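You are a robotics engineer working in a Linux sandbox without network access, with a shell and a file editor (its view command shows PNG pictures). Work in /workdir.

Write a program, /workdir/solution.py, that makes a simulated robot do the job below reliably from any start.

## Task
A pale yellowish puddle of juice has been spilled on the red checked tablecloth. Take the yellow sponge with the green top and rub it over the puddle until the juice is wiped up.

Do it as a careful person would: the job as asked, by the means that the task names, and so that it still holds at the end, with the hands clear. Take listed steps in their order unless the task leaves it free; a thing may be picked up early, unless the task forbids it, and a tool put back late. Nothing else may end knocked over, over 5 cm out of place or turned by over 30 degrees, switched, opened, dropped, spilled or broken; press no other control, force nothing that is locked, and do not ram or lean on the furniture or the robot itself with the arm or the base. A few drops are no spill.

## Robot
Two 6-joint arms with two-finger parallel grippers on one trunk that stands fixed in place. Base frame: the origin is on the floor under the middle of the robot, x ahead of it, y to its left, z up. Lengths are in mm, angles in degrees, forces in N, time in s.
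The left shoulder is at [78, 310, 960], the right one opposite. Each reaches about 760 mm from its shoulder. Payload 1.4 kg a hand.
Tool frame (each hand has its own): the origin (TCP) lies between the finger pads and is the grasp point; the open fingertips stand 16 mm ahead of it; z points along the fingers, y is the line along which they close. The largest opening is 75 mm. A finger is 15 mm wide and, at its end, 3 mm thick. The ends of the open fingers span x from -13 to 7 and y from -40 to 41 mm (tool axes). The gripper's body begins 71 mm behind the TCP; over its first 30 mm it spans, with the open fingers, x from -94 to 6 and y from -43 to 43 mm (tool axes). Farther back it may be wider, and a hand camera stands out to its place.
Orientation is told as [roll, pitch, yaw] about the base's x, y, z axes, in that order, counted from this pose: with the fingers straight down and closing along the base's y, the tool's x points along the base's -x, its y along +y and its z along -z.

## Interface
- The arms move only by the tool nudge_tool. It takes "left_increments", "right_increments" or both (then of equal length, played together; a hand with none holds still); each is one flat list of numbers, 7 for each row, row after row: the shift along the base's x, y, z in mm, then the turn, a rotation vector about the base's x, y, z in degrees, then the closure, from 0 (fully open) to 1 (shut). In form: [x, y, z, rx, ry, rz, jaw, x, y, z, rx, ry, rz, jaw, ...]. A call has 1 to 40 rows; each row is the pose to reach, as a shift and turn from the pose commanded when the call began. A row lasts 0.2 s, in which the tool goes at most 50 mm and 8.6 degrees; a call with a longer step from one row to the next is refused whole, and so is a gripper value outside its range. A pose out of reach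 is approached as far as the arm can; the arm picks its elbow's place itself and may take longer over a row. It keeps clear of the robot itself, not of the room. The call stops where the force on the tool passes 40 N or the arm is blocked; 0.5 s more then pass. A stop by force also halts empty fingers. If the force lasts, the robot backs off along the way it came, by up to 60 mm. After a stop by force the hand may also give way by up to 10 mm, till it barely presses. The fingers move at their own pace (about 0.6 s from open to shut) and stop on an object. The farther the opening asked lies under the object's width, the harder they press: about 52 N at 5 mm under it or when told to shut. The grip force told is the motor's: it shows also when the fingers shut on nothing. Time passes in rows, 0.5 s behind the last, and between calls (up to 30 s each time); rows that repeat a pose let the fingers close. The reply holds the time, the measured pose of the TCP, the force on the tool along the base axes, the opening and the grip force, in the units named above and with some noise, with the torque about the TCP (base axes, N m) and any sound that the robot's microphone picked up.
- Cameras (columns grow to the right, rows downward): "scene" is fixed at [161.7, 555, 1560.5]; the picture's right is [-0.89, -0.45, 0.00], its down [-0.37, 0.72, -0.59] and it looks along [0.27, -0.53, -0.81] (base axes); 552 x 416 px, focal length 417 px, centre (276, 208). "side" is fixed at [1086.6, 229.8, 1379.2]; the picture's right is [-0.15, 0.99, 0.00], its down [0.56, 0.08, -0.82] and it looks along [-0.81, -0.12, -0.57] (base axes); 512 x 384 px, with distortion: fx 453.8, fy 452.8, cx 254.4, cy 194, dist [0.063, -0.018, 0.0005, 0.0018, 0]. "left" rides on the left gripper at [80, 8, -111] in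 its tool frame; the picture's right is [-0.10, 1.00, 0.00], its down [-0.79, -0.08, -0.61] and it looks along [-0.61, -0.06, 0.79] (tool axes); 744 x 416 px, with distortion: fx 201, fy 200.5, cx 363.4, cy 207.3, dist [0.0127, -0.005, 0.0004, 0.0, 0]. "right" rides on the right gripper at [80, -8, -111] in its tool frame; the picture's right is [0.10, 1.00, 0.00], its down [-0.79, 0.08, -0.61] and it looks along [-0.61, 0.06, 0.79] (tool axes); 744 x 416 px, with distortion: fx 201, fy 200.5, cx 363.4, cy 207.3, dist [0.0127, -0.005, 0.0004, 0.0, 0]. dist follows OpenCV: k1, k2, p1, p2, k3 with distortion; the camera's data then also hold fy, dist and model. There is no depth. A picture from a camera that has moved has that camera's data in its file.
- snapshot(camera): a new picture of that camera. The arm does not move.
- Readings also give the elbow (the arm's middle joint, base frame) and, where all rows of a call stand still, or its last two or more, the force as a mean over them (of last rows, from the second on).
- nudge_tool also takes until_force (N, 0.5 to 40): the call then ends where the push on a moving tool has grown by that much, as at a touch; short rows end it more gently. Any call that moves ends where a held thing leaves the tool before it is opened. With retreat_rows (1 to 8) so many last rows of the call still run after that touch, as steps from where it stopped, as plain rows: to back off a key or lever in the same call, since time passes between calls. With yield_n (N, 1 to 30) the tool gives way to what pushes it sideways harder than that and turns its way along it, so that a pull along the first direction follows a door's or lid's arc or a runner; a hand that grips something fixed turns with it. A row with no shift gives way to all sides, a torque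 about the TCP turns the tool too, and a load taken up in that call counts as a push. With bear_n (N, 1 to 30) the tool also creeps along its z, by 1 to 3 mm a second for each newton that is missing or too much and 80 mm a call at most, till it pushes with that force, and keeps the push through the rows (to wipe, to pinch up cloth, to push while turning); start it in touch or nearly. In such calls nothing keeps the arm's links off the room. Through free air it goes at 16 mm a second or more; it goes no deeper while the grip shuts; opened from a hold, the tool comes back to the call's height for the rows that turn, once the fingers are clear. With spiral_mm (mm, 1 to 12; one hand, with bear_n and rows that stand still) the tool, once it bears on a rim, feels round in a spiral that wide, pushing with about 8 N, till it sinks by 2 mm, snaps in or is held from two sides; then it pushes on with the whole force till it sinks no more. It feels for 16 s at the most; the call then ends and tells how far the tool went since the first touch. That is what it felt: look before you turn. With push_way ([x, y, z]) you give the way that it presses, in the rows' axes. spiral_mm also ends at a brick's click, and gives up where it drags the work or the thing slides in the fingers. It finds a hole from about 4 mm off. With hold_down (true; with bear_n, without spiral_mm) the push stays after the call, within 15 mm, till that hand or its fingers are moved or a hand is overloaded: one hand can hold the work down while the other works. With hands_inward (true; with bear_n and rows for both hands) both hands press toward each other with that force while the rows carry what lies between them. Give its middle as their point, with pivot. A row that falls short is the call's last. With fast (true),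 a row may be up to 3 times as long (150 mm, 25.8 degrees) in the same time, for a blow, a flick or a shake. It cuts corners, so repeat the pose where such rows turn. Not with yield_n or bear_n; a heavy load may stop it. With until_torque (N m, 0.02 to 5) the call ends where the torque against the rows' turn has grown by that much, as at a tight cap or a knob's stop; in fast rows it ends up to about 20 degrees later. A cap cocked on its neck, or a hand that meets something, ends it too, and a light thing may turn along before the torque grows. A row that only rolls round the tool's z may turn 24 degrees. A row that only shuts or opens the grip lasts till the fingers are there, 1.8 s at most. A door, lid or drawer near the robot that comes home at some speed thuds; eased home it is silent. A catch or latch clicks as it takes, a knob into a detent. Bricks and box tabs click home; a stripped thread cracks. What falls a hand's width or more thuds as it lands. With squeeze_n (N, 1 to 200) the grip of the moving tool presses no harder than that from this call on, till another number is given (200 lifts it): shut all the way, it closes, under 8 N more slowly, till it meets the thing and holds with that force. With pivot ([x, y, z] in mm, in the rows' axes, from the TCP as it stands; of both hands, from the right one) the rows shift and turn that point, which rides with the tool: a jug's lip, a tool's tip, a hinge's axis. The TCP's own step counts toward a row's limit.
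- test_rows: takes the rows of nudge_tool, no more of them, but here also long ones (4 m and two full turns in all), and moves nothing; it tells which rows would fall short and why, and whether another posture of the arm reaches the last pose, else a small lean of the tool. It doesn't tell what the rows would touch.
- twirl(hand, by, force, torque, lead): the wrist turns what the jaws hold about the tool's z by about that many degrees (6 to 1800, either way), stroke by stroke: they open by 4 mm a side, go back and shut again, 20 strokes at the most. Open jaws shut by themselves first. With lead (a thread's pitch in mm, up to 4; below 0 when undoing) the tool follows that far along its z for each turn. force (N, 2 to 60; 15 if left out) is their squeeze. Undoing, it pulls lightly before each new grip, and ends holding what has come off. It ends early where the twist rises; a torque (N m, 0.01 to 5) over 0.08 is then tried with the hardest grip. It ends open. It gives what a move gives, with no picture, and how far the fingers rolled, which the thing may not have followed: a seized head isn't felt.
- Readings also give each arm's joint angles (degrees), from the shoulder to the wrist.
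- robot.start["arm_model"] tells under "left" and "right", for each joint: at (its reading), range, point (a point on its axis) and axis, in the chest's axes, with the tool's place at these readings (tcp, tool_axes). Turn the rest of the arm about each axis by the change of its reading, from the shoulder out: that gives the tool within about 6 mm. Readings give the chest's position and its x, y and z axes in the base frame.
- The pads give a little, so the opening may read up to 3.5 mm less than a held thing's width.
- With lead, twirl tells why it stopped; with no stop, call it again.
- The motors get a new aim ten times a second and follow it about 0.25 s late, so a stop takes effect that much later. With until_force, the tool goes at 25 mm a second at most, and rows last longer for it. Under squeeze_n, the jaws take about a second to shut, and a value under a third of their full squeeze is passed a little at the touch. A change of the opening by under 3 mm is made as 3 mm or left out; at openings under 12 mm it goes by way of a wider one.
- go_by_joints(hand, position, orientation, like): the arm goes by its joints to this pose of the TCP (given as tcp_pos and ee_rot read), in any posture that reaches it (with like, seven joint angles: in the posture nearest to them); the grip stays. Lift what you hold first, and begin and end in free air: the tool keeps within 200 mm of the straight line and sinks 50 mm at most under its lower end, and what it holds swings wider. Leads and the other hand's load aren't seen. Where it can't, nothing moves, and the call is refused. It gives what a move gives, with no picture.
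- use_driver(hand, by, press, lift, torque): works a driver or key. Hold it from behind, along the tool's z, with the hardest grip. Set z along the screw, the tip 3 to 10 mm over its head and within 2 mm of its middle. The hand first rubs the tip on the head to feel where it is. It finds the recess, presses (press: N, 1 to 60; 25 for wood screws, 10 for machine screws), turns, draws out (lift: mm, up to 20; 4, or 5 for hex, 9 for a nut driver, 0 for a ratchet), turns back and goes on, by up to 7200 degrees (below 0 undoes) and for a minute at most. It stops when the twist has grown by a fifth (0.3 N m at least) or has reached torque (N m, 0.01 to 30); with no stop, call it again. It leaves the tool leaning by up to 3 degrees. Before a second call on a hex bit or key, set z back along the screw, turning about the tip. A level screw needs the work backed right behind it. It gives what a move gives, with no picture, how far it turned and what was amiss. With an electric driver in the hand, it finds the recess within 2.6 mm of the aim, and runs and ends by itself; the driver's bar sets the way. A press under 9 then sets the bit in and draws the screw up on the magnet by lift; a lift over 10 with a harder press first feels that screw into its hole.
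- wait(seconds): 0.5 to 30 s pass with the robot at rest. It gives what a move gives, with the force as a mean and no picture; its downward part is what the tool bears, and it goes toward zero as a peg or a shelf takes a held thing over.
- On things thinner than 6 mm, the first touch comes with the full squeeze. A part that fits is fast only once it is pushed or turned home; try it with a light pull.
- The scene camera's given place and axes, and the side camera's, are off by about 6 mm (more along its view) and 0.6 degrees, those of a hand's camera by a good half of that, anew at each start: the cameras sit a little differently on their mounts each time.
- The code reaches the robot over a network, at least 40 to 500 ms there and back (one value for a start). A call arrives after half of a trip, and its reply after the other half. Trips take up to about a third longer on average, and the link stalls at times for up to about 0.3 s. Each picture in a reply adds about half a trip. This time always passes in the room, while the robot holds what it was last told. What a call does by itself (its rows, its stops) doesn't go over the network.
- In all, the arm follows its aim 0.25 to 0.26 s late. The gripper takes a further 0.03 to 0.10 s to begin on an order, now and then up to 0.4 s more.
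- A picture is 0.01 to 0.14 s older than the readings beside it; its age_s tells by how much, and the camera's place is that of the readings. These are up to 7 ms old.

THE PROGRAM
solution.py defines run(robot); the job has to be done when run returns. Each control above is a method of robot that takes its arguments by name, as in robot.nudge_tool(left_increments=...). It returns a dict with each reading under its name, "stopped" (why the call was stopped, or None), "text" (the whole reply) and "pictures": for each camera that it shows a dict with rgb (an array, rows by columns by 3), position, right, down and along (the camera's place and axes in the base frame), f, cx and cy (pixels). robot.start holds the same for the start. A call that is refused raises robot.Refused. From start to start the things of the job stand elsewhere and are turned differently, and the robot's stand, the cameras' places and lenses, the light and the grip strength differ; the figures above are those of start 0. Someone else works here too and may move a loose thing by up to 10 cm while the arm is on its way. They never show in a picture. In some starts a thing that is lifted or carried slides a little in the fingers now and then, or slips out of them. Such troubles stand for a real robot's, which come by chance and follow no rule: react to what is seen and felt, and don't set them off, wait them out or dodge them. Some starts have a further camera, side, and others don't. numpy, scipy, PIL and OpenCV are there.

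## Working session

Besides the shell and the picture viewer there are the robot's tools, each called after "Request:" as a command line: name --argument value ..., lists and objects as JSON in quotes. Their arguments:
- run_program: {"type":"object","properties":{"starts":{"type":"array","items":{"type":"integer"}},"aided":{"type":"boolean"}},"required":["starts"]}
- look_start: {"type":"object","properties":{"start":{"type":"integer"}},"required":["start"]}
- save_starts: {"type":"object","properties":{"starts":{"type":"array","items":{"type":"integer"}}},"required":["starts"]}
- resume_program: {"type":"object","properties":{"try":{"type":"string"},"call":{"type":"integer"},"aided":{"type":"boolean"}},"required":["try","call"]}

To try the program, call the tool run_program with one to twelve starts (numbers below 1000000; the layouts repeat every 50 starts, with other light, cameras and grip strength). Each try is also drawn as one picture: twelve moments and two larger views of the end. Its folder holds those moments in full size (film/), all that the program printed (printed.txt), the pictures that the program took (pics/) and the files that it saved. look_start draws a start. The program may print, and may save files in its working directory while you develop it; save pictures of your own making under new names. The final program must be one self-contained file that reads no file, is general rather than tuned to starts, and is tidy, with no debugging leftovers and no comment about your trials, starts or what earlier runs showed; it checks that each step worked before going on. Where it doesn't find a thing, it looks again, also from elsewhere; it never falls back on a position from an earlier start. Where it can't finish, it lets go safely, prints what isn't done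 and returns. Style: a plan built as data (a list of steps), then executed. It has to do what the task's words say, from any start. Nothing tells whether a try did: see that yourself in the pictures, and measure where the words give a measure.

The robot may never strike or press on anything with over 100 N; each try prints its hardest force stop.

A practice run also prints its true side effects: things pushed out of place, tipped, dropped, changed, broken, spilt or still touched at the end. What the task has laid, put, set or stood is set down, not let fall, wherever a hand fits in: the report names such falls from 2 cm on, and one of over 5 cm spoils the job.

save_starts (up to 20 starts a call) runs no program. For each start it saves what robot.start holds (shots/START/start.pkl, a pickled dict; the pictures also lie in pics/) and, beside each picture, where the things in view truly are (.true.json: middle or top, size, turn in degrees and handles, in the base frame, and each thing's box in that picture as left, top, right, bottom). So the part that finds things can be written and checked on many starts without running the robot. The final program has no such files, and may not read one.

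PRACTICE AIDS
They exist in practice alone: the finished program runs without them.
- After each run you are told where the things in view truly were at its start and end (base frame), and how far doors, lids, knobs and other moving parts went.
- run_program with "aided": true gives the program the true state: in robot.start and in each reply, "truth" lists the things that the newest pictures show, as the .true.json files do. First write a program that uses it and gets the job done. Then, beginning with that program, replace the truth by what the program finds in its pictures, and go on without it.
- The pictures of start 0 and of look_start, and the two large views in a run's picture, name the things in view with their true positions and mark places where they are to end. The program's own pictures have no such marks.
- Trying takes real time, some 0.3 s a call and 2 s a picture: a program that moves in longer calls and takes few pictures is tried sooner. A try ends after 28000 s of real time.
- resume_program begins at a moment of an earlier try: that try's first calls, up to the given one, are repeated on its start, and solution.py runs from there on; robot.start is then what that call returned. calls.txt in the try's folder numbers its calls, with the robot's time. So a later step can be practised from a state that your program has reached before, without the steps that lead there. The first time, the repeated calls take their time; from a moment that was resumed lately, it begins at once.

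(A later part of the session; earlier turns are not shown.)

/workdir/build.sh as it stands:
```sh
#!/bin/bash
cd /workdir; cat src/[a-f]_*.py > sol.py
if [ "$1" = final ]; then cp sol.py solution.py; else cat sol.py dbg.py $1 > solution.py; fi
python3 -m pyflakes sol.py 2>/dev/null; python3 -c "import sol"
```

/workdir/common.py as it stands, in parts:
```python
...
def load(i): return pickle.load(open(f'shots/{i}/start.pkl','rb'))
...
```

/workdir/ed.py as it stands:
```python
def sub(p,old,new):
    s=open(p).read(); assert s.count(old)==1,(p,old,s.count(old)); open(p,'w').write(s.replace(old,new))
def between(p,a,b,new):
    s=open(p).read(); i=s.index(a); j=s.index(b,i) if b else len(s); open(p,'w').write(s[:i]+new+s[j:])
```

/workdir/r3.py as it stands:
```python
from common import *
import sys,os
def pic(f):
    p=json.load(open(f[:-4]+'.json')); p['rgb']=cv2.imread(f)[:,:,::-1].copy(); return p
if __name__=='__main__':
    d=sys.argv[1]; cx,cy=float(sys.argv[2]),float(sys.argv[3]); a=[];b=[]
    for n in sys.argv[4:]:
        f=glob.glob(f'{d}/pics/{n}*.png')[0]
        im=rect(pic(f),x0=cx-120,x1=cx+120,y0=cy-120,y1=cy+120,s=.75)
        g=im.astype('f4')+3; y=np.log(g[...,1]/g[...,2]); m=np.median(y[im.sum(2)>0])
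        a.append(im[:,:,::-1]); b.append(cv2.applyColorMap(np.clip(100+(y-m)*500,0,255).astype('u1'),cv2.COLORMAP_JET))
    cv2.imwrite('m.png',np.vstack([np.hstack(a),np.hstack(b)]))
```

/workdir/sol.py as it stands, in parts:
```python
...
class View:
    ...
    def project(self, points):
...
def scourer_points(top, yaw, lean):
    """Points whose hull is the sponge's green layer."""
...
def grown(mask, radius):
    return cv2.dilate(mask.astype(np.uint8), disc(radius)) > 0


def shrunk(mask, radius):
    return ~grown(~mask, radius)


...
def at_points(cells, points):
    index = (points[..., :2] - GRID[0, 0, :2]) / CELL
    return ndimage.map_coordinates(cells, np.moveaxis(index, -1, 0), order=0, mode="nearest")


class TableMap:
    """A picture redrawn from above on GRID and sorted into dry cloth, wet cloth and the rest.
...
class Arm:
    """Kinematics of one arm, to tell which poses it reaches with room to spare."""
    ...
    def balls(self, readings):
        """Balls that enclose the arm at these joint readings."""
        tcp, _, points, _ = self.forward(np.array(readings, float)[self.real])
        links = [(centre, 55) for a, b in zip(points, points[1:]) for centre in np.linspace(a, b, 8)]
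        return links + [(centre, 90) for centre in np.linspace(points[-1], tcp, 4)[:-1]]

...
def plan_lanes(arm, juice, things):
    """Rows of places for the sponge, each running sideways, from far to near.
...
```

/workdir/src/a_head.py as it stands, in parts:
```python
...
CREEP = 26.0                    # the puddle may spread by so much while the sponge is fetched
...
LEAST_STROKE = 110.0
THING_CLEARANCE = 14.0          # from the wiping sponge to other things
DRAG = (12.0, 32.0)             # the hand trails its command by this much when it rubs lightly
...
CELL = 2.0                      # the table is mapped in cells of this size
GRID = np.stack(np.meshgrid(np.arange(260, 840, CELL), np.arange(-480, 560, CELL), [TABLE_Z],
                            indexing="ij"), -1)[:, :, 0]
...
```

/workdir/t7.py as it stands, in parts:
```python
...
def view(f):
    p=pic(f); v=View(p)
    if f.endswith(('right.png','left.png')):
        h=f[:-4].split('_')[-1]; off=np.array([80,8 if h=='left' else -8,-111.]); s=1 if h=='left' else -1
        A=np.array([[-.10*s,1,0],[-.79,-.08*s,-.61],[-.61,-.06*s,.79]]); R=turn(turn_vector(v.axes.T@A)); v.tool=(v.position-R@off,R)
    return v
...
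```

```bash
cd /workdir; cat src/f_job.py; cat dbg.py; cat e6.py
```

```text
# --------------------------------------------------------------------- job

# action: the name of a method of Job
Step = namedtuple("Step", "action arguments", defaults=[()])


class Job:
    """What is known of the table, and the steps that the plan is made of."""

    def __init__(self, robot):
        self.rig = Rig(robot)
        self.wiper = None           # the hand nearest to the puddle
        self.puddle = None          # cells where the juice lay at first
        self.juice = None           # cells that are still to be wiped
        self.things = None          # cells that the sponge has to keep off
        self.bare = None            # cells where it can be laid
        self.sponge = None          # where it lay when it was last seen
        self.places = {}            # "home", where it was first taken from, and "handover"
        self.grasp = None
        self.rest_z = None          # the holding hand's height when the sponge rests on the table
        self.wipes = 0
        self.unchecked = False      # whether the cloth has been rubbed since it was last looked at

    # Looking

    def survey(self):
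        """Bring the hands out of the way, then find the juice and the sponge."""
        for hand in PARK:
            self.rig.park(hand)
        if self.puddle is None:
            self.find_puddle()
        if self.unchecked:
            self.find_juice()
        self.find_sponge()

    def looks(self):
        """Sets of pictures: from the fixed cameras, then from hands sent over the table."""
        rig = self.rig
        yield [rig.look(camera) for camera in rig.fixed_cameras]
        for hand, y in LOOKOUTS:
            rig.move(hand, np.array([370.0, y, TABLE_Z + 170]), tool_axes(0, 20))
            view = rig.look(hand, calibrate=True)
            rig.park(hand)
            yield [view]

    def look_down_on(self, cells):
        """Map these cells from close by with the empty wiping hand, if it gets there."""
        rig, hand, middle = self.rig, self.wiper, GRID[cells].mean(0)
        yaw = rig.arms[hand].outward(middle)
        for tilt, short in ((20, 25), (25, 25), (30, 35), (35, 50), (35, 80)):
            position, tool = middle - short * heading(yaw) + 105 * UP, tool_axes(yaw, tilt)
            if rig.arms[hand].reaches(position, tool):
                rig.move(hand, position, tool)
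                view = rig.look(hand, calibrate=True)
                rig.park(hand)
                return [TableMap(view)]
        return []

    def find_puddle(self):
        """Find a puddle that a second picture confirms, and map the table round it.

        A hand's camera misplaces what is far off, so only the fixed cameras
        and the close look go into the map.
        """
        fixed = []
        for views in self.looks():
            tables = [TableMap(view) for view in views]
            fixed = fixed or tables
            sightings = [(table, cells) for table in tables for cells in table.puddles()]
            for witness, cells in sorted(sightings, key=lambda sighting: -sighting[1].sum()):
                middle, around = GRID[cells].mean(0), grown(cells, 30)
                self.wiper = min(PARK, key=lambda hand: flat_distance(self.rig.arms[hand].points[0], middle))
                exact = fixed + self.look_down_on(cells)
                parts = [(table, part) for table in exact for part in table.puddles() if (part & around).any()]
                if any(table is not witness for table, _ in parts):
                    self.map_table(exact, np.any([part for _, part in parts], axis=0))
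                    return
        raise Setback("no puddle was found")

    def map_table(self, tables, core):
        runs = [patch for table in tables for patch in patches(table.specks & grown(core, 36))
                if (patch & core).any()]
        self.puddle = np.any([core, *runs], axis=0)
        self.juice = self.puddle | grown(shrunk(core, 20), 20 + CREEP)
        marks = np.any([table.marks for table in tables], axis=0) & ~grown(self.puddle, 16)
        clean = np.any([shrunk(table.cloth, 6) for table in tables], axis=0)
        self.things = marks & grown(shrunk(marks & ~clean, 4), 40)
        cloth = np.any([table.cloth | table.sponge for table in tables], axis=0)
        self.bare = grown(shrunk(grown(cloth, 10), 20), 10) & ~self.puddle & ~self.things

    def find_juice(self):
        """Look for what is left where the puddle was and round it."""
        tables = self.look_down_on(self.puddle)
        tables += [TableMap(self.rig.look(camera)) for camera in self.rig.fixed_cameras]
        self.juice = wet_spots(tables) & grown(self.puddle, 50) & ~grown(self.things, 14)
        self.unchecked = False

    def find_sponge(self):
        """Find the sponge, and keep an earlier close measurement that agrees."""
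        for views in self.looks():
            found = [sponge for view in views for sponge in find_sponges(view)]
            if found:
                best = min(found, key=lambda sponge: sponge.misfit)
                alike = [sponge.top for sponge in found if flat_distance(sponge.top, best.top) < 45]
                place = place_at(np.mean(alike, axis=0), best.yaw)
                if self.sponge is None or not same_place(place, self.sponge, 35, 10):
                    self.sponge = place
                return
        raise Setback("the sponge was not found")

    def measure_sponge(self, hand, calibrate=False):
        """The sponge's place as this hand has to read to get there."""
        view = self.rig.look(hand, calibrate)
        found = [sponge for sponge in find_sponges(view) if flat_distance(sponge.top, self.sponge) < 170]
        if not found:
            raise Setback(f"the {hand} hand does not see the sponge")
        sponge, tcp = min(found, key=lambda sponge: sponge.misfit), view.tool[0]
        top = tcp + turn([*sponge.lean, 0]).T @ (sponge.top - tcp)
        nominal = TABLE_Z + SPONGE_H
        return place_at(top, sponge.yaw, nominal + np.clip(0.8 * (top[2] - nominal), -10, 12))

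    def check_hold(self, hand):
        if not (self.rig.grips(hand) and sits_well(self.rig.look(hand), self.grasp)):
            raise Setback(f"the sponge does not sit in the {hand} hand")

    # Planning

    def lanes(self):
        lanes = plan_lanes(self.rig.arms[self.wiper], self.juice, self.things)
        if not lanes:
            raise Setback("the sponge cannot be brought to the juice")
        return lanes

    def carrier(self, places):
        """The hand that serves these places best, and at what cost."""
        costs = {hand: route_cost(arm, places) for hand, arm in self.rig.arms.items()}
        hand = min(costs, key=costs.get)
        return hand, costs[hand]

    def handover_place(self, home, strokes):
        """A place on bare cloth beside the puddle that suits both the wiping hand and a carrier."""
        arm, middle = self.rig.arms[self.wiper], GRID[self.puddle].mean(0)
        side = -np.sign(arm.points[0, 1])
        room = clearance(~self.bare)
        best, least = None, np.inf
        for nearer, aside, yaw in product((10, 35, 60, 85), (130, 160, 190, 220), (-15, 10, 35)):
            place = place_at(middle + [-nearer, side * aside, 0], side * yaw)
            space = at_points(room, np.array([place]))[0]
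            cost = route_cost(arm, [*strokes, place]) if space > 62 else np.inf
            cost += (max(100 - space, 0) / 25) ** 2
            if cost < least:
                cost += self.carrier([home, self.sponge, place])[1]
            if cost < least:
                best, least = place, cost
        return best

    def fetch(self, hand, destination, strokes=()):
        idle, = set(PARK) - {hand}
        return [Step("park", (idle,)), Step("pick_up", (hand, destination, strokes))]

    def transfer(self, source, name, target):
        hand, _ = self.carrier([source, target])
        return self.fetch(hand, name) + [Step("lay_down", (hand, name))]

    def plan(self):
        """The steps that lead from the present state to the end of the job."""
        steps, lying = [], self.sponge
        home = self.places.get("home", lying)
        if self.juice.any() and self.wipes < MOST_WIPES:
            arm, rest, target = self.rig.arms[self.wiper], "home", home
            strokes = [lane[end] for lane in self.lanes() for end in (0, len(lane) // 2, -1)]
            if route_cost(arm, [*strokes, lying, home]) > route_cost(arm, strokes) + 1.5:
                handover = self.handover_place(home, strokes)
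                if handover is not None:
                    rest, target = "handover", handover
                    self.places[rest] = target
            if route_cost(arm, [*strokes, lying, target]) > route_cost(arm, [*strokes, target]) + 1.5:
                steps += self.transfer(lying, rest, target)
            steps += self.fetch(self.wiper, rest, strokes)
            steps += [Step("wipe"), Step("lay_down", (self.wiper, rest)), Step("check_cloth")]
            lying = target
        if not same_place(lying, home, *IN_PLACE):
            steps += self.transfer(lying, "home", home)
        return steps + [Step("park", (hand,)) for hand in PARK]

    # Steps

    def park(self, hand):
        self.rig.park(hand)

    def hover(self, hand, goals):
        """Home in over the sponge, look by look, for a grasp that also reaches the goals; give its pose."""
        rig, arm = self.rig, self.rig.arms[hand]
        close_looks, steady = 0, False
        for count in range(14):
            self.grasp = best_grasp(arm, [self.sponge, *goals], [self.grasp] if close_looks else [])
            if self.grasp is None:
                raise Setback(f"the sponge lies out of the {hand} hand's reach")
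            position, tool = reached_pose(arm, self.grasp, self.sponge)
            here, axes = rig.pose(hand)
            off, askew = flat_distance(here, position), np.linalg.norm(turn_vector(tool @ axes.T))
            aside = abs((here - position) @ heading(self.sponge.yaw + 90))
            if close_looks > 1 and steady and aside < 1.5 + count / 5 and off < 8 and askew < 4:
                return position
            afar = count == 0 or off > 80 or askew > 20
            if afar:
                rig.move(hand, position + 45 * UP - 60 * tool[:, 2], tool)
            else:
                rig.approach(hand, position + (HOVER if close_looks else HOVER + 10) * UP, tool)
            expected, self.sponge = self.sponge, self.measure_sponge(hand, calibrate=afar)
            steady = same_place(self.sponge, expected, 5, 4) and abs(self.sponge.z - expected.z) < 4
            close_looks = 0 if afar else close_looks + 1
        raise Setback(f"the {hand} hand did not settle over the sponge")

    def pick_up(self, hand, destination, strokes):
        goals = [*strokes, self.places[destination]] if destination in self.places else strokes
        self.rest_z = self.hover(hand, goals)[2]
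        self.rig.lower_to(hand, self.rest_z)
        self.rig.set_opening(hand, GRIP_WIDTH)
        self.check_hold(hand)
        self.places.setdefault("home", self.sponge)
        self.lift(hand)

    def lift(self, hand):
        self.rig.rise_to(hand, self.rest_z + CARRY)
        self.check_hold(hand)

    def bring_down(self, hand, position, tool):
        """Carry the sponge to a pose and lower it till it all but rests on the table."""
        position = np.r_[position[:2], self.rest_z]
        self.rig.move(hand, position + CARRY * UP, tool, step=15)
        self.check_hold(hand)
        for height in (20, 14):
            self.rig.approach(hand, position + height * UP, tool)
        self.check_hold(hand)
        self.rig.lower_to(hand, self.rest_z + SAG)

    def wipe(self):
        """Rub to and fro along the lanes, toward the robot and out again, with a light, even drag."""
        rig, hand, lanes = self.rig, self.wiper, self.lanes()
        self.bring_down(hand, *grasp_pose(self.grasp, lanes[0][0]))
        rig.touch_down(hand)
        sent = rig.pose(hand)[0]
        for count, lane in enumerate(lanes + lanes[::-1]):
            points = [grasp_pose(self.grasp, place)[0] for place in lane[::-1 if count % 2 else 1]]
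            rig.play(hand, [[*(point - sent)[:2], 0, 0, 0, 0] for point in points], step=12)
            sent = points[-1]
            self.check_hold(hand)
            trail = flat_distance(rig.pose(hand)[0], sent)
            if not DRAG[0] < trail < DRAG[1]:
                rig.shift(hand, (4 if trail > DRAG[0] else -3) * UP)
        self.wipes, self.unchecked = self.wipes + 1, True
        self.lift(hand)

    def lay_down(self, hand, name):
        place = self.places[name]
        pose = reached_pose(self.rig.arms[hand], self.grasp, place)
        if pose is None:
            raise Setback(f"the {hand} hand cannot lay the sponge at its {name} place")
        self.bring_down(hand, *pose)
        self.rig.set_opening(hand, OPENING)
        self.sponge = place
        self.rig.withdraw(hand)
        self.sponge = self.measure_sponge(hand)
        if not same_place(self.sponge, place, *IN_PLACE):
            raise Setback(f"the sponge does not lie at its {name} place")

    def check_cloth(self):
        self.find_juice()
        if self.juice.any():
            raise Setback("some juice is left")

    # Giving up a step, or the job

    def let_go(self):
        """Set the sponge down where it is, if it is held, and take the hands away."""
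        rig = self.rig
        for hand in PARK:
            moves = [(rig.lower_to, (self.rest_z + SAG,))] if rig.grips(hand) else []
            if rig.opening[hand] < OPENING:
                moves.append((rig.set_opening, (OPENING,)))
            for move, arguments in moves + [(rig.park, ())]:
                try:
                    move(hand, *arguments)
                except (Setback, rig.robot.Refused) as trouble:
                    print(f"While letting go: {trouble}")

    def undone(self):
        left = []
        if self.juice is None or self.juice.any():
            left.append("the juice is not all wiped up")
        if "home" in self.places and not same_place(self.sponge, self.places["home"], *IN_PLACE):
            left.append("the sponge is not back in its place")
        return left


def run(robot):
    job = Job(robot)
    for _ in range(MOST_ATTEMPTS):
        try:
            job.survey()
            for step in job.plan():
                getattr(job, step.action)(*step.arguments)
            break
        except (Setback, robot.Refused) as trouble:
            print(f"Setback: {trouble}")
            job.let_go()
    undone = job.undone()
    print("Not done: " + "; ".join(undone) if undone else "Done: the juice is wiped up and the sponge is put back")


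# ---- development only
import time as _t, pickle as _pk
def _fmt(a):
    if isinstance(a,np.ndarray): return str(a.round(1).tolist()) if a.size<7 else '..'
    if isinstance(a,Place): return f'P({a.x:.0f},{a.y:.0f},{a.z:.1f},{a.yaw:.0f})'
    if isinstance(a,list): return '['+','.join(_fmt(x) for x in a[-1:])+']'
    if isinstance(a,float): return f'{a:.1f}'
    return str(a)
def _trace(cls,name,state=False):
    f=getattr(cls,name)
    def g(self,*a,**k):
        t=_t.process_time()
        try: r=f(self,*a,**k); return r
        except Exception: r='EXC'; raise
        finally:
            rig=getattr(self,'rig',self); s=''
            if state and a and a[0] in PARK:
                R=rig.readings; h=a[0]; s=f"@{R[h+'_tcp_pos']} {R[h+'_ee_rot']} F{R[h+'_wrist_force']} g{R[h+'_grip_width']}/{R[h+'_grip_force']}"
            if name=='check_hold': s+=f' {np.round(getattr(sits_well,"shares",0),2)} {self.grasp}'
            if name=='plan' and r!='EXC': r=' '.join(x.action+'('+','.join(_fmt(y) for y in x.arguments)+')' for x in r)
            if name=='find_sponge': r=self.sponge
            if name in('find_puddle','find_juice') and self.juice is not None:
                r=(int(self.juice.sum()*4),GRID[self.juice].mean(0).round().tolist() if self.juice.any() else None)
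                _pk.dump({k:np.packbits(getattr(self,k)) for k in('puddle','juice','things','bare')},open(f'{name}{self.wipes}.pkl','wb'))
            print(f"[{rig.readings.get('clock')}]",name,*[_fmt(x) for x in a],'->',_fmt(r) if r is not None else '',s,f'({_t.process_time()-t:.1f}s)' if _t.process_time()-t>1.5 else '',file=_log,flush=True)
    setattr(cls,name,g)
_log=open('trace.txt','w')
for _n in 'find_puddle find_sponge measure_sponge check_hold plan pick_up wipe lay_down find_juice let_go handover_place'.split(): _trace(Job,_n,_n=='check_hold')
for _n in 'move approach lower_to withdraw set_opening touch_down'.split(): _trace(Rig,_n,True)
_send=Rig.send
def _p(self,hand,legs,step):
    r=_send(self,hand,legs,step); R=self.readings
    if len(legs)>1: print('   stroke',R[hand+'_tcp_pos'],R[hand+'_ee_rot'],R[hand+'_wrist_force'],R[hand+'_grip_width'],R[hand+'_grip_force'],file=_log,flush=True)
    extra=[l for l in R['text'].split('\n') if not l.startswith(('left_','right_','chest','clock','left joints','right joints'))]
    if extra: print('   TEXT',extra,R[hand+'_grip_width'],R[hand+'_grip_force'],file=_log,flush=True)
    return r
Rig.send=_p

# fault injection, chosen from the start's own readings so that it is repeatable
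_run=run
class _Faulty:
    def __init__(s,robot,mode):
        s.r=robot; s.mode=mode; s.Refused=robot.Refused; s.start=dict(robot.start); s.n=0; s.done=False
        if mode in('noside','blind'): s.start['pictures']={k:v for k,v in robot.start['pictures'].items() if k!='side'}
    def snapshot(s,camera):
        r=s.r.snapshot(camera=camera)
        if s.mode=='blind' and camera=='scene': r['pictures'][camera]['rgb']=r['pictures'][camera]['rgb']*0+90
        return r
    def nudge_tool(s,**k):
        (key,rows),=k.items(); a=np.array(rows).reshape(-1,7)
        if not s.done and a[0,6]>0.3 and len(a)>=5 and np.hypot(*a[-1,:2])>60:
            s.n+=1
            if s.n=={'carry':1,'wipe':3,'back':10}.get(s.mode):
                s.done=True; print('INJECT drop'); h=len(a)//2; a[h:,6]=0
                r=s.r.nudge_tool(**{key:a.ravel().tolist()})
                r=s.r.nudge_tool(**{key:[0,0,0,0,0,0,a[0,6]]}); return r
        return s.r.nudge_tool(**k)
MODES=['noside','blind','carry','wipe','back','stale']
def run(robot):
    key=round(robot.start['left_tcp_pos'][0]*10+robot.start['right_tcp_pos'][1]*10)
    mode=MODES[key%len(MODES)]; print('MODE',mode)
    if mode=='stale':
        f=Job.find_sponge; seen=[]
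        def g(self):
            f(self)
            if not seen: seen.append(1); s=self.sponge; self.sponge=s._replace(x=s.x-40,y=s.y+(90 if s.y<150 else -90),yaw=s.yaw+25)
        Job.find_sponge=g
    _run(_Faulty(robot,mode))
```

```bash
cd /workdir; sed -n 80,140p runs/016_start1/trace.txt; ls runs/016_start1 runs/016_start1/pics | head -80; cat t14.py t9.py t12.py; cat runs/016_start1/printed.txt
```

```text
[126.8] check_hold right ->  @[541.7, -17.6, 783.4] [-2.3, -26.0, 12.1] F[-10.5, -10.1, 3.0] g37.4/8.4 [1.   0.96] Grasp(tilt=25, roll=0, back=0) 
[129.5] check_hold right ->  @[529.1, -8.8, 831.5] [-1.1, -23.2, 12.8] F[0.7, 0.8, -2.0] g37.4/8.3 [1.  0.8] Grasp(tilt=25, roll=0, back=0) 
[129.5] wipe ->   
[131.5] move right [486.5, 62.4, 816.8] .. ->  @[488.5, 66.7, 833.1] [1.0, -26.2, 9.7] F[-11.5, -10.0, -1.4] g37.4/8.1 
[131.5] check_hold right ->  @[488.5, 66.7, 833.1] [1.0, -26.2, 9.7] F[-11.5, -10.0, -1.4] g37.4/8.1 [1.   0.79] Grasp(tilt=25, roll=0, back=0) 
   stroke [485.0, 67.3, 812.5] [0.2, -25.6, 10.0] [-0.6, 0.5, 1.9] 37.4 7.4
[133.9] approach right [486.5, 62.4, 806.8] .. ->  @[485.0, 67.3, 812.5] [0.2, -25.6, 10.0] F[-0.6, 0.5, 1.9] g37.4/7.4 
   stroke [487.0, 62.5, 800.8] [-0.1, -25.0, 9.7] [2.5, 2.4, 1.2] 37.4 7.4
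[136.2] approach right [486.5, 62.4, 800.8] .. ->  @[487.0, 62.5, 800.8] [-0.1, -25.0, 9.7] F[2.5, 2.4, 1.2] g37.4/7.4 
[136.2] check_hold right ->  @[487.0, 62.5, 800.8] [-0.1, -25.0, 9.7] F[2.5, 2.4, 1.2] g37.4/7.4 [1.   0.78] Grasp(tilt=25, roll=0, back=0) 
[137.3] lower_to right 790.8 ->  @[487.5, 62.1, 790.8] [-0.1, -25.0, 9.7] F[-0.6, 0.5, 2.2] g37.4/8.1 
[138.3] set_opening right 75.0 ->  @[487.2, 61.3, 788.5] [0.0, -24.8, 10.0] F[-0.2, 0.9, 0.5] g75.1/0.0 
[142.9] withdraw right ->  @[422.3, 45.6, 856.2] [-0.7, -23.2, 10.5] F[-1.1, -3.1, -2.8] g75.1/0.0 
[142.9] measure_sponge right -> P(487,62,791.5,14)  
[142.9] lay_down right handover ->   
[145.2] move right [477.2, -107.5, 865.0] .. ->  @[478.5, -104.7, 870.4] [0.3, -20.7, 24.0] F[8.9, 4.3, -1.2] g75.1/0.0 
[145.2] withdraw right ->  @[478.5, -104.7, 870.4] [0.3, -20.7, 24.0] F[8.9, 4.3, -1.2] g75.1/0.0 
[148.8] move right [300.0, -400.0, 960.0] .. ->  @[298.7, -398.1, 960.8] [0.4, 0.2, 0.1] F[0.3, 1.0, -2.3] g75.1/0.0 
[148.8] find_juice -> (0, None)  
[154.0] move left [476.0, 59.2, 889.5] .. ->  @[475.7, 59.0, 893.0] [-1.5, -9.9, 13.8] F[-10.0, 5.0, -2.3] g75.1/0.1 
[154.0] measure_sponge left -> P(485,59,795.5,17)  
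   stroke [486.1, 58.6, 844.4] [0.2, -10.0, 16.8] [-0.6, 0.4, 0.9] 75.1 0.0
[157.3] approach left [483.6, 58.5, 841.5] .. ->  @[486.1, 58.6, 844.4] [0.2, -10.0, 16.8] F[-0.6, 0.4, 0.9] g75.1/0.0 
[157.3] measure_sponge left -> P(483,57,795.5,17)  
   stroke [481.6, 55.7, 830.5] [0.1, -10.1, 16.5] [1.5, -0.1, 2.1] 75.1 0.0
[159.8] approach left [482.0, 56.5, 831.5] .. ->  @[481.6, 55.7, 830.5] [0.1, -10.1, 16.5] F[1.5, -0.1, 2.1] g75.1/0.0 
[159.8] measure_sponge left -> P(482,57,795.5,16)  
[163.1] lower_to left 789.5 ->  @[482.2, 54.8, 790.5] [0.0, -10.2, 16.6] F[-3.1, 2.0, 1.7] g75.1/0.1 
[164.1] set_opening left 36.0 ->  @[482.2, 55.0, 789.9] [0.0, -10.1, 16.5] F[-0.3, -0.1, 2.5] g37.7/9.0 
[164.1] check_hold left ->  @[482.2, 55.0, 789.9] [0.0, -10.1, 16.5] F[-0.3, -0.1, 2.5] g37.7/9.0 [1.  0.8] Grasp(tilt=10, roll=0, back=0) 
[165.7] check_hold left ->  @[476.2, 59.5, 814.9] [1.7, -8.5, 16.3] F[4.6, -2.9, -2.9] g37.4/7.0 [1.   0.56] Grasp(tilt=10, roll=0, back=0) 
[165.7] pick_up left home () ->   
[168.8] move left [405.7, 220.3, 819.5] .. ->  @[408.5, 216.9, 827.5] [-1.4, -10.7, -47.1] F[3.2, -2.9, -2.2] g37.4/7.2 
[168.8] check_hold left ->  @[408.5, 216.9, 827.5] [-1.4, -10.7, -47.1] F[3.2, -2.9, -2.2] g37.4/7.2 [1.   0.52] Grasp(tilt=10, roll=0, back=0) 
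   stroke [408.2, 220.4, 818.1] [0.5, -11.1, -47.7] [0.1, 0.9, 1.2] 37.4 7.0
[171.2] approach left [405.7, 220.3, 809.5] .. ->  @[408.2, 220.4, 818.1] [0.5, -11.1, -47.7] F[0.1, 0.9, 1.2] g37.4/7.0 
   stroke [406.3, 219.9, 803.7] [0.0, -10.2, -47.8] [0.3, 0.3, 1.5] 37.4 6.9
[173.4] approach left [405.7, 220.3, 803.5] .. ->  @[406.3, 219.9, 803.7] [0.0, -10.2, -47.8] F[0.3, 0.3, 1.5] g37.4/6.9 
[173.4] check_hold left ->  @[406.3, 219.9, 803.7] [0.0, -10.2, -47.8] F[0.3, 0.3, 1.5] g37.4/6.9 [1.   0.51] Grasp(tilt=10, roll=0, back=0) 
[174.8] lower_to left 793.5 ->  @[406.7, 219.8, 793.9] [0.1, -10.2, -47.8] F[0.4, 1.2, 2.1] g37.4/7.4 
[175.8] set_opening left 75.0 ->  @[405.5, 220.1, 792.8] [-0.1, -10.0, -47.5] F[-1.8, 1.3, 0.9] g75.1/0.0 
[180.2] withdraw left ->  @[356.8, 269.0, 856.8] [-0.4, -8.6, -47.2] F[1.3, -0.6, -4.5] g75.1/0.1 
[180.2] measure_sponge left -> P(407,221,795.0,-46)  
[180.2] lay_down left home ->   
[180.2] withdraw left ->  @[356.8, 269.0, 856.8] [-0.4, -8.6, -47.2] F[1.3, -0.6, -4.5] g75.1/0.1 
[182.9] move left [270.0, 520.0, 960.0] .. ->  @[272.6, 516.9, 965.4] [0.2, -1.2, -0.4] F[-4.7, -4.8, -3.7] g75.1/0.1 
runs/016_start1:
calls.txt
film
film.png
find_juice1.pkl
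find_puddle0.pkl
pics
printed.txt
solution.py
trace.txt

runs/016_start1/pics:
000_left.json
000_left.png
000_right.json
000_right.png
000_scene.json
000_scene.png
000_side.json
000_side.png
004_scene.json
004_scene.png
006_right.json
006_right.png
009_scene.json
009_scene.png
012_left.json
012_left.png
014_left.json
014_left.png
017_left.json
017_left.png
021_left.json
021_left.png
024_left.json
024_left.png
026_left.json
026_left.png
030_left.json
030_left.png
036_left.json
036_left.png
040_right.json
040_right.png
043_right.json
043_right.png
045_right.json
045_right.png
050_right.json
050_right.png
052_right.json
052_right.png
054_right.json
054_right.png
058_right.json
058_right.png
066_right.json
066_right.png
068_right.json
068_right.png
071_right.json
071_right.png
074_right.json
074_right.png
076_right.json
076_right.png
079_right.json
079_right.png
081_right.json
081_right.png
084_right.json
084_right.png
087_right.json
087_right.png
089_right.json
089_right.png
093_right.json
093_right.png
095_right.json
095_right.png
# change between first parked and last fixed pictures, beyond the puddle
from t7 import *
import multiprocessing as mp
from t10 import PUD
def row(d):
    fs=glob.glob(d+'/pics/*.png'); num=lambda f:int(f.split('/')[-1].split('_')[0]); fs.sort(key=num)
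    c=PUD.get(int(d.split('start')[1])%50) or centre2(d); best=None
    xs=np.arange(c[0]+240,c[0]+60,-2.); ys=np.arange(c[1]+400,c[1]-240,-2.); G=np.stack(np.meshgrid(xs,ys,[764.],indexing='ij'),-1)[:,:,0]
    for cam in('scene','side'):
        fx=[f for f in fs if f.endswith(cam+'.png') and num(f)>0]
        if len(fx)<2: continue
        a,b=[cv2.remap(view(f).rgb,view(f).project(G).astype('f4'),None,1) for f in (fx[0],fx[-1])]
        sc=((a[...,0]>1.15*a[...,1])[:,130:270]).mean()
        if best is None or sc>best[0]: best=sc,a,b
    _,a,b=best; b=b*a.mean()/max(b.mean(),1); df=np.abs(cv2.GaussianBlur(a-b,(0,0),1.2)).max(2)
    o=(b*1.2).clip(0,255).astype('u1')[:,:,::-1].copy(); o[df>16]=(255,255,0)
    cv2.putText(o,d.split('start')[1],(2,84),0,.6,(255,255,255),2); return np.pad(o,((0,3),(0,4),(0,0)))
def centre2(d):
    f=sorted(glob.glob(d+'/pics/*s[ci]*e.png'))[2:4]; return np.mean([GRID[p].mean(0)[:2] for x in f for p in TableMap(view(x)).puddles()],0)
if __name__=='__main__':
    ds=[d for a in sys.argv[1:] for d in sorted(glob.glob(f'runs/{a}*'),key=lambda d:int(d.split('start')[1]))]
    r=mp.Pool(2).map(row,ds)
    while len(r)%4: r.append(r[0]*0)
    cv2.imwrite('m.png',np.vstack([np.hstack(r[k:k+4]) for k in range(0,len(r),4)]))
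# whole-table maps of given pictures: raw, rectified, tint, masks
from t7 import *
def big(f,sc=0.8):
    v=view(f); T=TableMap(v)
    im=cv2.remap(v.rgb,v.project(GRID).astype('f4'),None,1).clip(0,255).astype('u1')[:,:,::-1].copy()
    t=cv2.applyColorMap(np.clip(100+T.tint*1000,0,255).astype('u1'),cv2.COLORMAP_JET); t[~T.seen]=0
    m=im//3; m[T.cloth]=(110,110,110); m[T.wet]=(0,140,140); m[T.sponge]=(0,255,0)
    for p in T.puddles(): m[p]=(0,255,255)
    raw=v.rgb.clip(0,255).astype('u1')[:,:,::-1]; raw=cv2.resize(raw,(int(raw.shape[1]*290/raw.shape[0]),290)); raw=np.pad(raw,((0,0),(0,max(0,520-raw.shape[1])),(0,0)))[:,:520]
    o=np.hstack([raw]+[x[::-1,::-1] for x in(im,t,m)]); o=cv2.resize(o,None,fx=sc,fy=sc); cv2.putText(o,f.split('/')[1]+' '+f.split('/')[-1][:-4],(2,14),0,.5,(255,255,255)); return o
if __name__=='__main__':
    d=sys.argv[1]; fs=sorted(glob.glob(d+'/pics/*.png')); sel=[fs[int(k)] for k in sys.argv[2].split(',')]
    cv2.imwrite('m.png',np.vstack([big(f) for f in sel]))
# before / after tint tiles for runs: best fixed view before, scene + side + hand after
from t7 import *
import multiprocessing as mp
from t10 import PUD
def tile(f,c,raw=False,W=130):
    v=view(f); T=TableMap(v)
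    i,j=((np.array(c)-GRID[0,0,:2])/CELL).astype(int); w=W//2; sl=np.s_[max(i-w,0):max(i-w,0)+2*w,j-w:j+w]
    if raw: o=cv2.remap(v.rgb,v.project(GRID).astype('f4'),None,1)[sl].clip(0,255).astype('u1')[:,:,::-1].copy()
    else: o=cv2.applyColorMap(np.clip(100+T.tint[sl]*1000,0,255).astype('u1'),cv2.COLORMAP_JET); o[~T.seen[sl]]=0
    return o[::-1,::-1].copy(),T.seen[sl][35:95,35:95].mean()
def row(d):
    fs=sorted(glob.glob(d+'/pics/*.png')); num=lambda f:int(f.split('/')[-1].split('_')[0]); fs.sort(key=num)
    fx=[f for f in fs if f.endswith(('scene.png','side.png')) and num(f)>0]; cams=sorted({f.split('_')[-1] for f in fx}); n=len(cams)
    c=np.mean([GRID[p].mean(0)[:2] for f in fx[:n] for p in TableMap(view(f)).puddles()] or [PUD.get(int(d.split('start')[1])%50,(540,-100))],0)
    b=max((tile(f,c) for f in fx[:n]),key=lambda x:x[1])[0]
    aft=[tile(f,c) for f in fx[-n:]]; best=fx[-n:][int(np.argmax([a[1] for a in aft]))]
    hand=[f for f in fs if f.endswith('right.png') and num(f)<num(fx[-1])][-1]
    t=[b]+[a[0] for a in aft]+[b*0]*(2-n)+[tile(hand,c)[0],tile(best,c,True)[0]]
    o=np.pad(np.hstack(t),((0,3),(0,8),(0,0)),constant_values=255); cv2.putText(o,d.split('start')[1],(2,124),0,.6,(0,0,0),2); return o
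if __name__=='__main__':
    ds=[d for a in sys.argv[1:] for d in sorted(glob.glob(f'runs/{a}*'),key=lambda d:int(d.split('start')[1]))]
    r=mp.Pool(2).map(row,ds)
    while len(r)%2: r.append(r[0]*0)
    cv2.imwrite('m.png',np.vstack([np.hstack(r[k:k+2]) for k in range(0,len(r),2)]))
MODE noside
Done: the juice is wiped up and the sponge is put back
```

```bash
cd /workdir; cat t7.py | head -30; cat > t15.py <<'E'
# masks + planned sponge outlines over the rectified first/last scene picture
from t7 import *
import pickle,sol
d=sys.argv[1]
M={k:np.unpackbits(v)[:GRID[...,0].size].reshape(GRID.shape[:2])>0 for k,v in pickle.load(open(d+'/find_puddle0.pkl','rb')).items()}
st=pickle.load(open('shots/0/start.pkl','rb')); arm=Arm(st,'right')
lanes=plan_lanes(arm,M['juice'],M['things'])
fs=glob.glob(d+'/pics/*.png'); num=lambda f:int(f.split('/')[-1].split('_')[0]); fs.sort(key=num)
fx=[f for f in fs if f.endswith('scene.png') and num(f)>0]
hand=[f for f in fs if f.endswith('right.png') and num(f)>0]
out=[]
for f in (fx[0],fx[-1],hand[0],[h for h in hand if num(h)<num(fx[-1])][-1]):
    v=view(f); Z=4
    G=np.stack(np.meshgrid(np.arange(380,740,2/Z),np.arange(-300,120,2/Z),[760.],indexing='ij'),-1)[:,:,0]
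    im=cv2.remap(v.rgb,v.project(G).astype('f4'),None,1).clip(0,255).astype('u1')[:,:,::-1].copy()
    if f in(fx[0],hand[0]):
      for k,c in(('things',(255,0,0)),('juice',(0,255,255)),('puddle',(0,160,255))):
        m=at_points(M[k].astype('u1'),G); cv2.drawContours(im,cv2.findContours(m,cv2.RETR_LIST,cv2.CHAIN_APPROX_NONE)[0],-1,c,1)
      for p in lanes[0]:
        pts=scourer_points(np.array(p[:3]),p.yaw,(0,0))[16:32,:2]; cv2.polylines(im,[((pts-G[0,0,:2])*Z/2)[:,::-1].round().astype('i4')],True,(0,255,0),1)
    out.append(cv2.resize(im[::-1,::-1],None,fx=.75,fy=.75,interpolation=cv2.INTER_AREA))
cv2.imwrite('m.png',np.vstack([np.hstack(out[:2]),np.hstack(out[2:])]))
print([[tuple(np.round(p[:2])) for p in l] for l in lanes][0])
E
python3 t15.py runs/016_start1
```

```text
# rectified views + tint + specks for the checks of a run
from r3 import *
import sol,re
from sol import *
def view(f):
    p=pic(f); v=View(p)
    if f.endswith(('right.png','left.png')):
        h=f[:-4].split('_')[-1]; off=np.array([80,8 if h=='left' else -8,-111.]); s=1 if h=='left' else -1
        A=np.array([[-.10*s,1,0],[-.79,-.08*s,-.61],[-.61,-.06*s,.79]]); R=turn(turn_vector(v.axes.T@A)); v.tool=(v.position-R@off,R)
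    return v
def tiles(f,c,W=150):
    v=view(f); T=TableMap(v)
    i,j=((np.array(c)-GRID[0,0,:2])/CELL).astype(int); w=W//2; sl=np.s_[max(i-w,0):max(i-w,0)+2*w,j-w:j+w]
    im=cv2.remap(v.rgb,v.project(GRID).astype('f4'),None,1)[sl].clip(0,255).astype('u1')[:,:,::-1].copy()
    t=cv2.applyColorMap(np.clip(100+T.tint[sl]*1000,0,255).astype('u1'),cv2.COLORMAP_JET); t[~T.seen[sl]]=0
    m=im//2; m[T.marks[sl]]=(0,0,255); m[T.specks[sl]]=(0,255,255); m[T.sponge[sl]]=(0,255,0)
    o=cv2.resize(np.vstack([x[::-1,::-1] for x in(im,t,m)]),None,fx=1.4,fy=1.4); cv2.putText(o,f.split('/')[1][3:]+' '+f.split('/')[-1][:-4],(2,12),0,.45,(255,255,255)); return o
def checks(d):
    fs=sorted(glob.glob(d+'/pics/*.png')); out=[]
    calls=[l.split() for l in open(d+'/calls.txt')]
    for k,f in enumerate(fs):
        if f.endswith('right.png') and k>3:
            v=view(f)
            if abs(v.tool[0][2]-868)<22 and v.tool[0][1]<-45 and abs(bearing(v.tool[0]-[60,-300,0])-tool_yaw(v.tool[1]))<4: out.append(k)
    return fs,out
def centre(d):
    return eval(re.search(r'find_puddle -> \(\d+, (\[.*?\])',open(d+'/trace.txt').read()).group(1))[:2]
if __name__=='__main__':
    rows=[]
    for d in sys.argv[1:]:
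[(np.float64(536.0), np.float64(2.0)), (np.float64(542.0), np.float64(-26.0)), (np.float64(549.0), np.float64(-55.0)), (np.float64(555.0), np.float64(-83.0)), (np.float64(561.0), np.float64(-112.0)), (np.float64(568.0), np.float64(-140.0)), (np.float64(574.0), np.float64(-169.0))]
```

View /workdir/m.png

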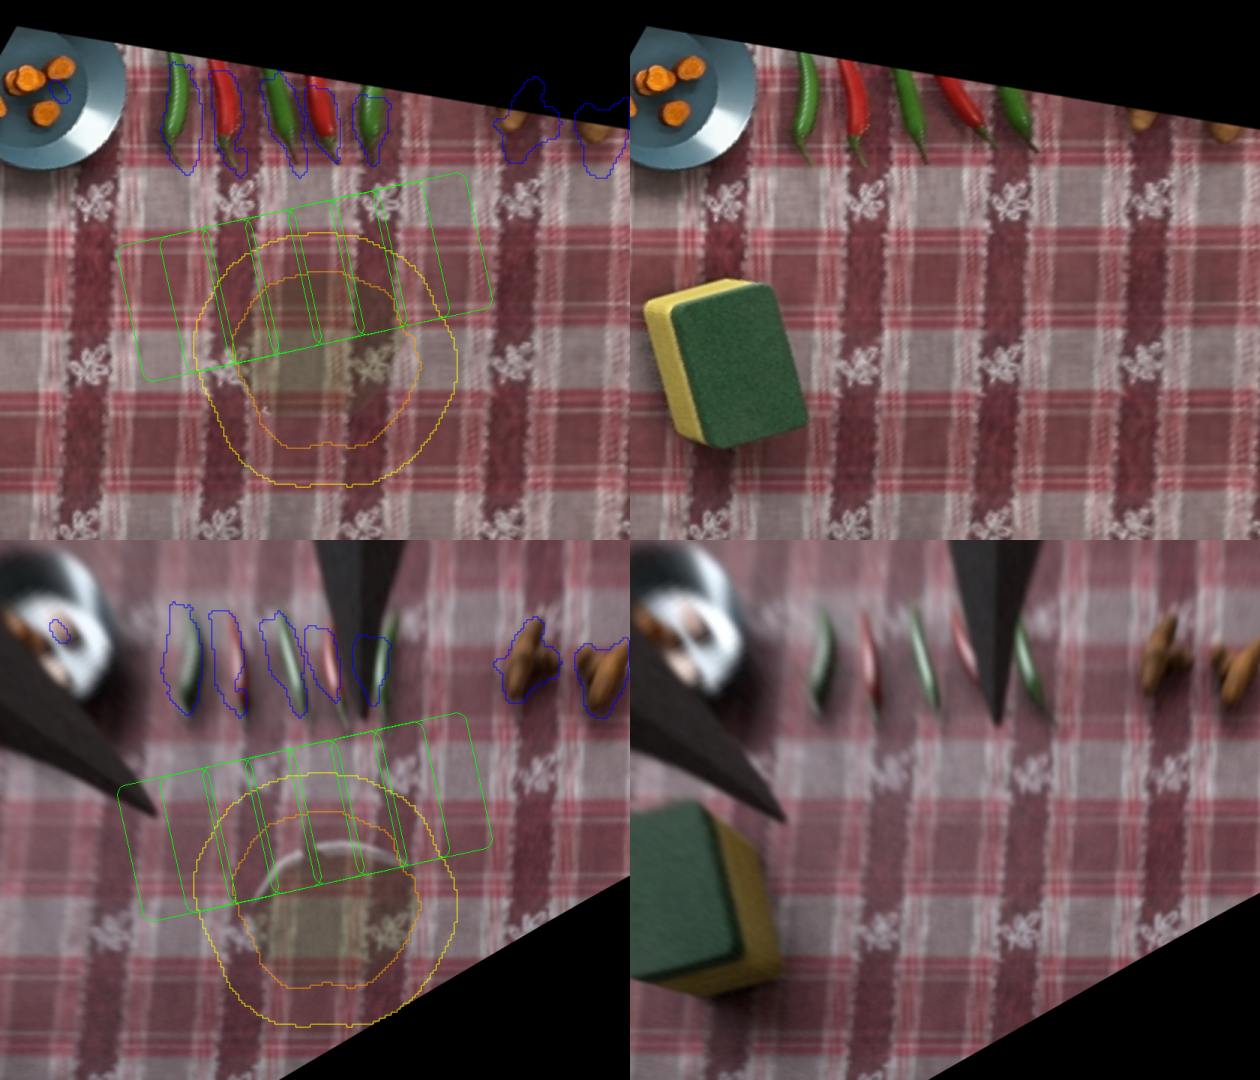

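```bash
cd /workdir; cat > t16.py <<'E'
# things map with and without the non-cloth rule, over the first looks of past runs
from t7 import *
import pickle,multiprocessing as mp
st=pickle.load(open('shots/0/start.pkl','rb')); arm=Arm(st,'right')
def one(d):
    M={k:np.unpackbits(v)[:GRID[...,0].size].reshape(GRID.shape[:2])>0 for k,v in pickle.load(open(d+'/find_puddle0.pkl','rb')).items()}
    fs=glob.glob(d+'/pics/*.png'); num=lambda f:int(f.split('/')[-1].split('_')[0]); fs.sort(key=num)
    fs=[f for f in fs if num(f)>0]; k=[i for i,f in enumerate(fs) if f.endswith('right.png')][0]
    fs=fs[:k+1]
    vs=[view(f) for f in fs]
    import json
    for v in vs:
        if v.tool is None:
            v.balls=[b for h,j in (('left',[44,5,0,100,75,90,44]),('right',[-22,10,0,100,70,90,-22])) for b in Arm(st,h).balls(j)]
    tables=[TableMap(v) for v in vs]
    cloth=np.any([t.cloth|t.sponge for t in tables],axis=0); seen=np.any([t.seen for t in tables],axis=0)
    other=grown(shrunk(seen&~grown(cloth|M['puddle'],14),6),20)
    c=GRID[M['puddle']].mean(0); i,j=((c[:2]-GRID[0,0,:2])/CELL).astype(int); w=100
    v=vs[0]; im=cv2.remap(v.rgb,v.project(GRID).astype('f4'),None,1).clip(0,255).astype('u1')[:,:,::-1].copy()
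    for m,col in((M['things'],(255,0,0)),(other,(255,255,0)),(M['puddle'],(0,200,255))): cv2.drawContours(im,cv2.findContours(m.astype('u1'),cv2.RETR_LIST,cv2.CHAIN_APPROX_NONE)[0],-1,col,1)
    juice=M['puddle']|grown(shrunk(M['puddle'],20),20+CREEP)
    A=plan_lanes(arm,juice,M['things']); B=plan_lanes(arm,juice,M['things']|other)
    for p in B[0]:
        pts=scourer_points(np.array(p[:3]),p.yaw,(0,0))[16:32,:2]; cv2.polylines(im,[((pts-GRID[0,0,:2])/2)[:,::-1].round().astype('i4')],True,(0,255,0),1)
    im=np.pad(im,((w,w),(w,w),(0,0)))[i:i+2*w,j:j+2*w][::-1,::-1].copy(); cv2.putText(im,d.split('start')[1]+(' same' if A==B else ' DIFF'),(2,194),0,.5,(255,255,255),1)
    return im
if __name__=='__main__':
    ds=[d for a in sys.argv[1:] for d in sorted(glob.glob(f'runs/{a}*'),key=lambda d:int(d.split('start')[1])) if glob.glob(d+'/find_puddle0.pkl')]
    r=mp.Pool(2).map(one,ds)
    while len(r)%7: r.append(r[0]*0)
    cv2.imwrite('m.png',np.vstack([np.hstack(r[k:k+7]) for k in range(0,len(r),7)]))
E
grep -m2 -h "joint" runs/016_start1/calls.txt | head -2; python3 - <<'E'
from ed import *
sub('src/a_head.py','THING_CLEARANCE = 14.0','THING_CLEARANCE = 24.0')
E
./build.sh; time python3 t16.py 014 015 016
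```

```text
multiprocessing.pool.RemoteTraceback: 
"""
Traceback (most recent call last):
  File "/workdir/t16.py", line 23, in one
    for p in B[0]:
             ~^^^
IndexError: list index out of range
"""

The above exception was the direct cause of the following exception:

Traceback (most recent call last):
  File "/workdir/t16.py", line 29, in <module>
    r=mp.Pool(2).map(one,ds)
IndexError: list index out of range

real	0m9.466s
user	0m16.143s
sys	0m0.676s
```

View /workdir/m.png

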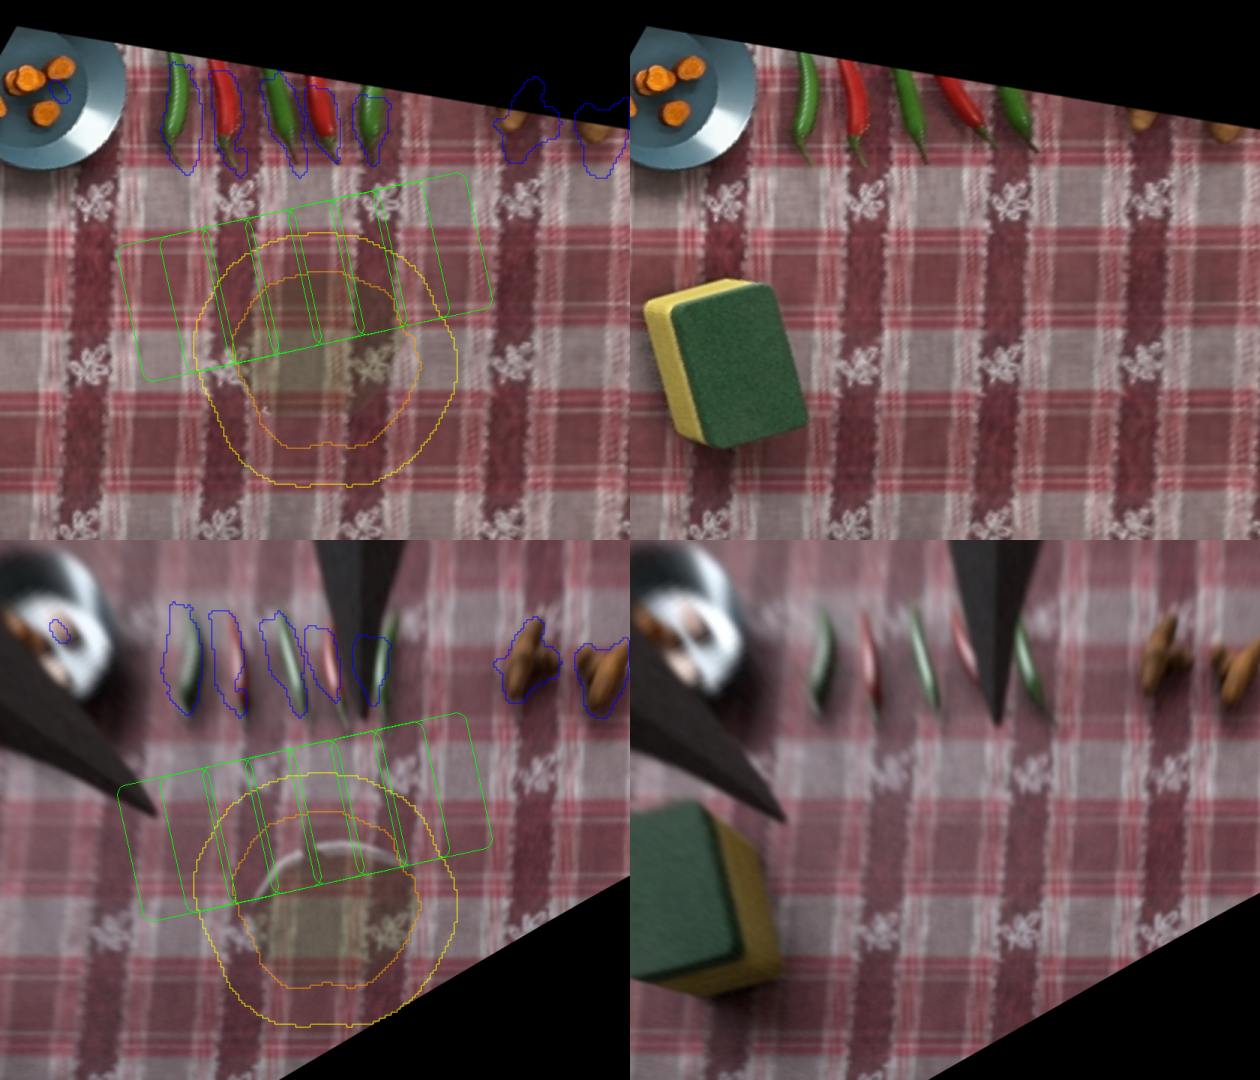

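```bash
cd /workdir; sed -i 's/for p in B\[0\]:/for p in (B[0] if B else []):/' t16.py; python3 t16.py 014 015 016 && echo ok
```

```text
ok
```

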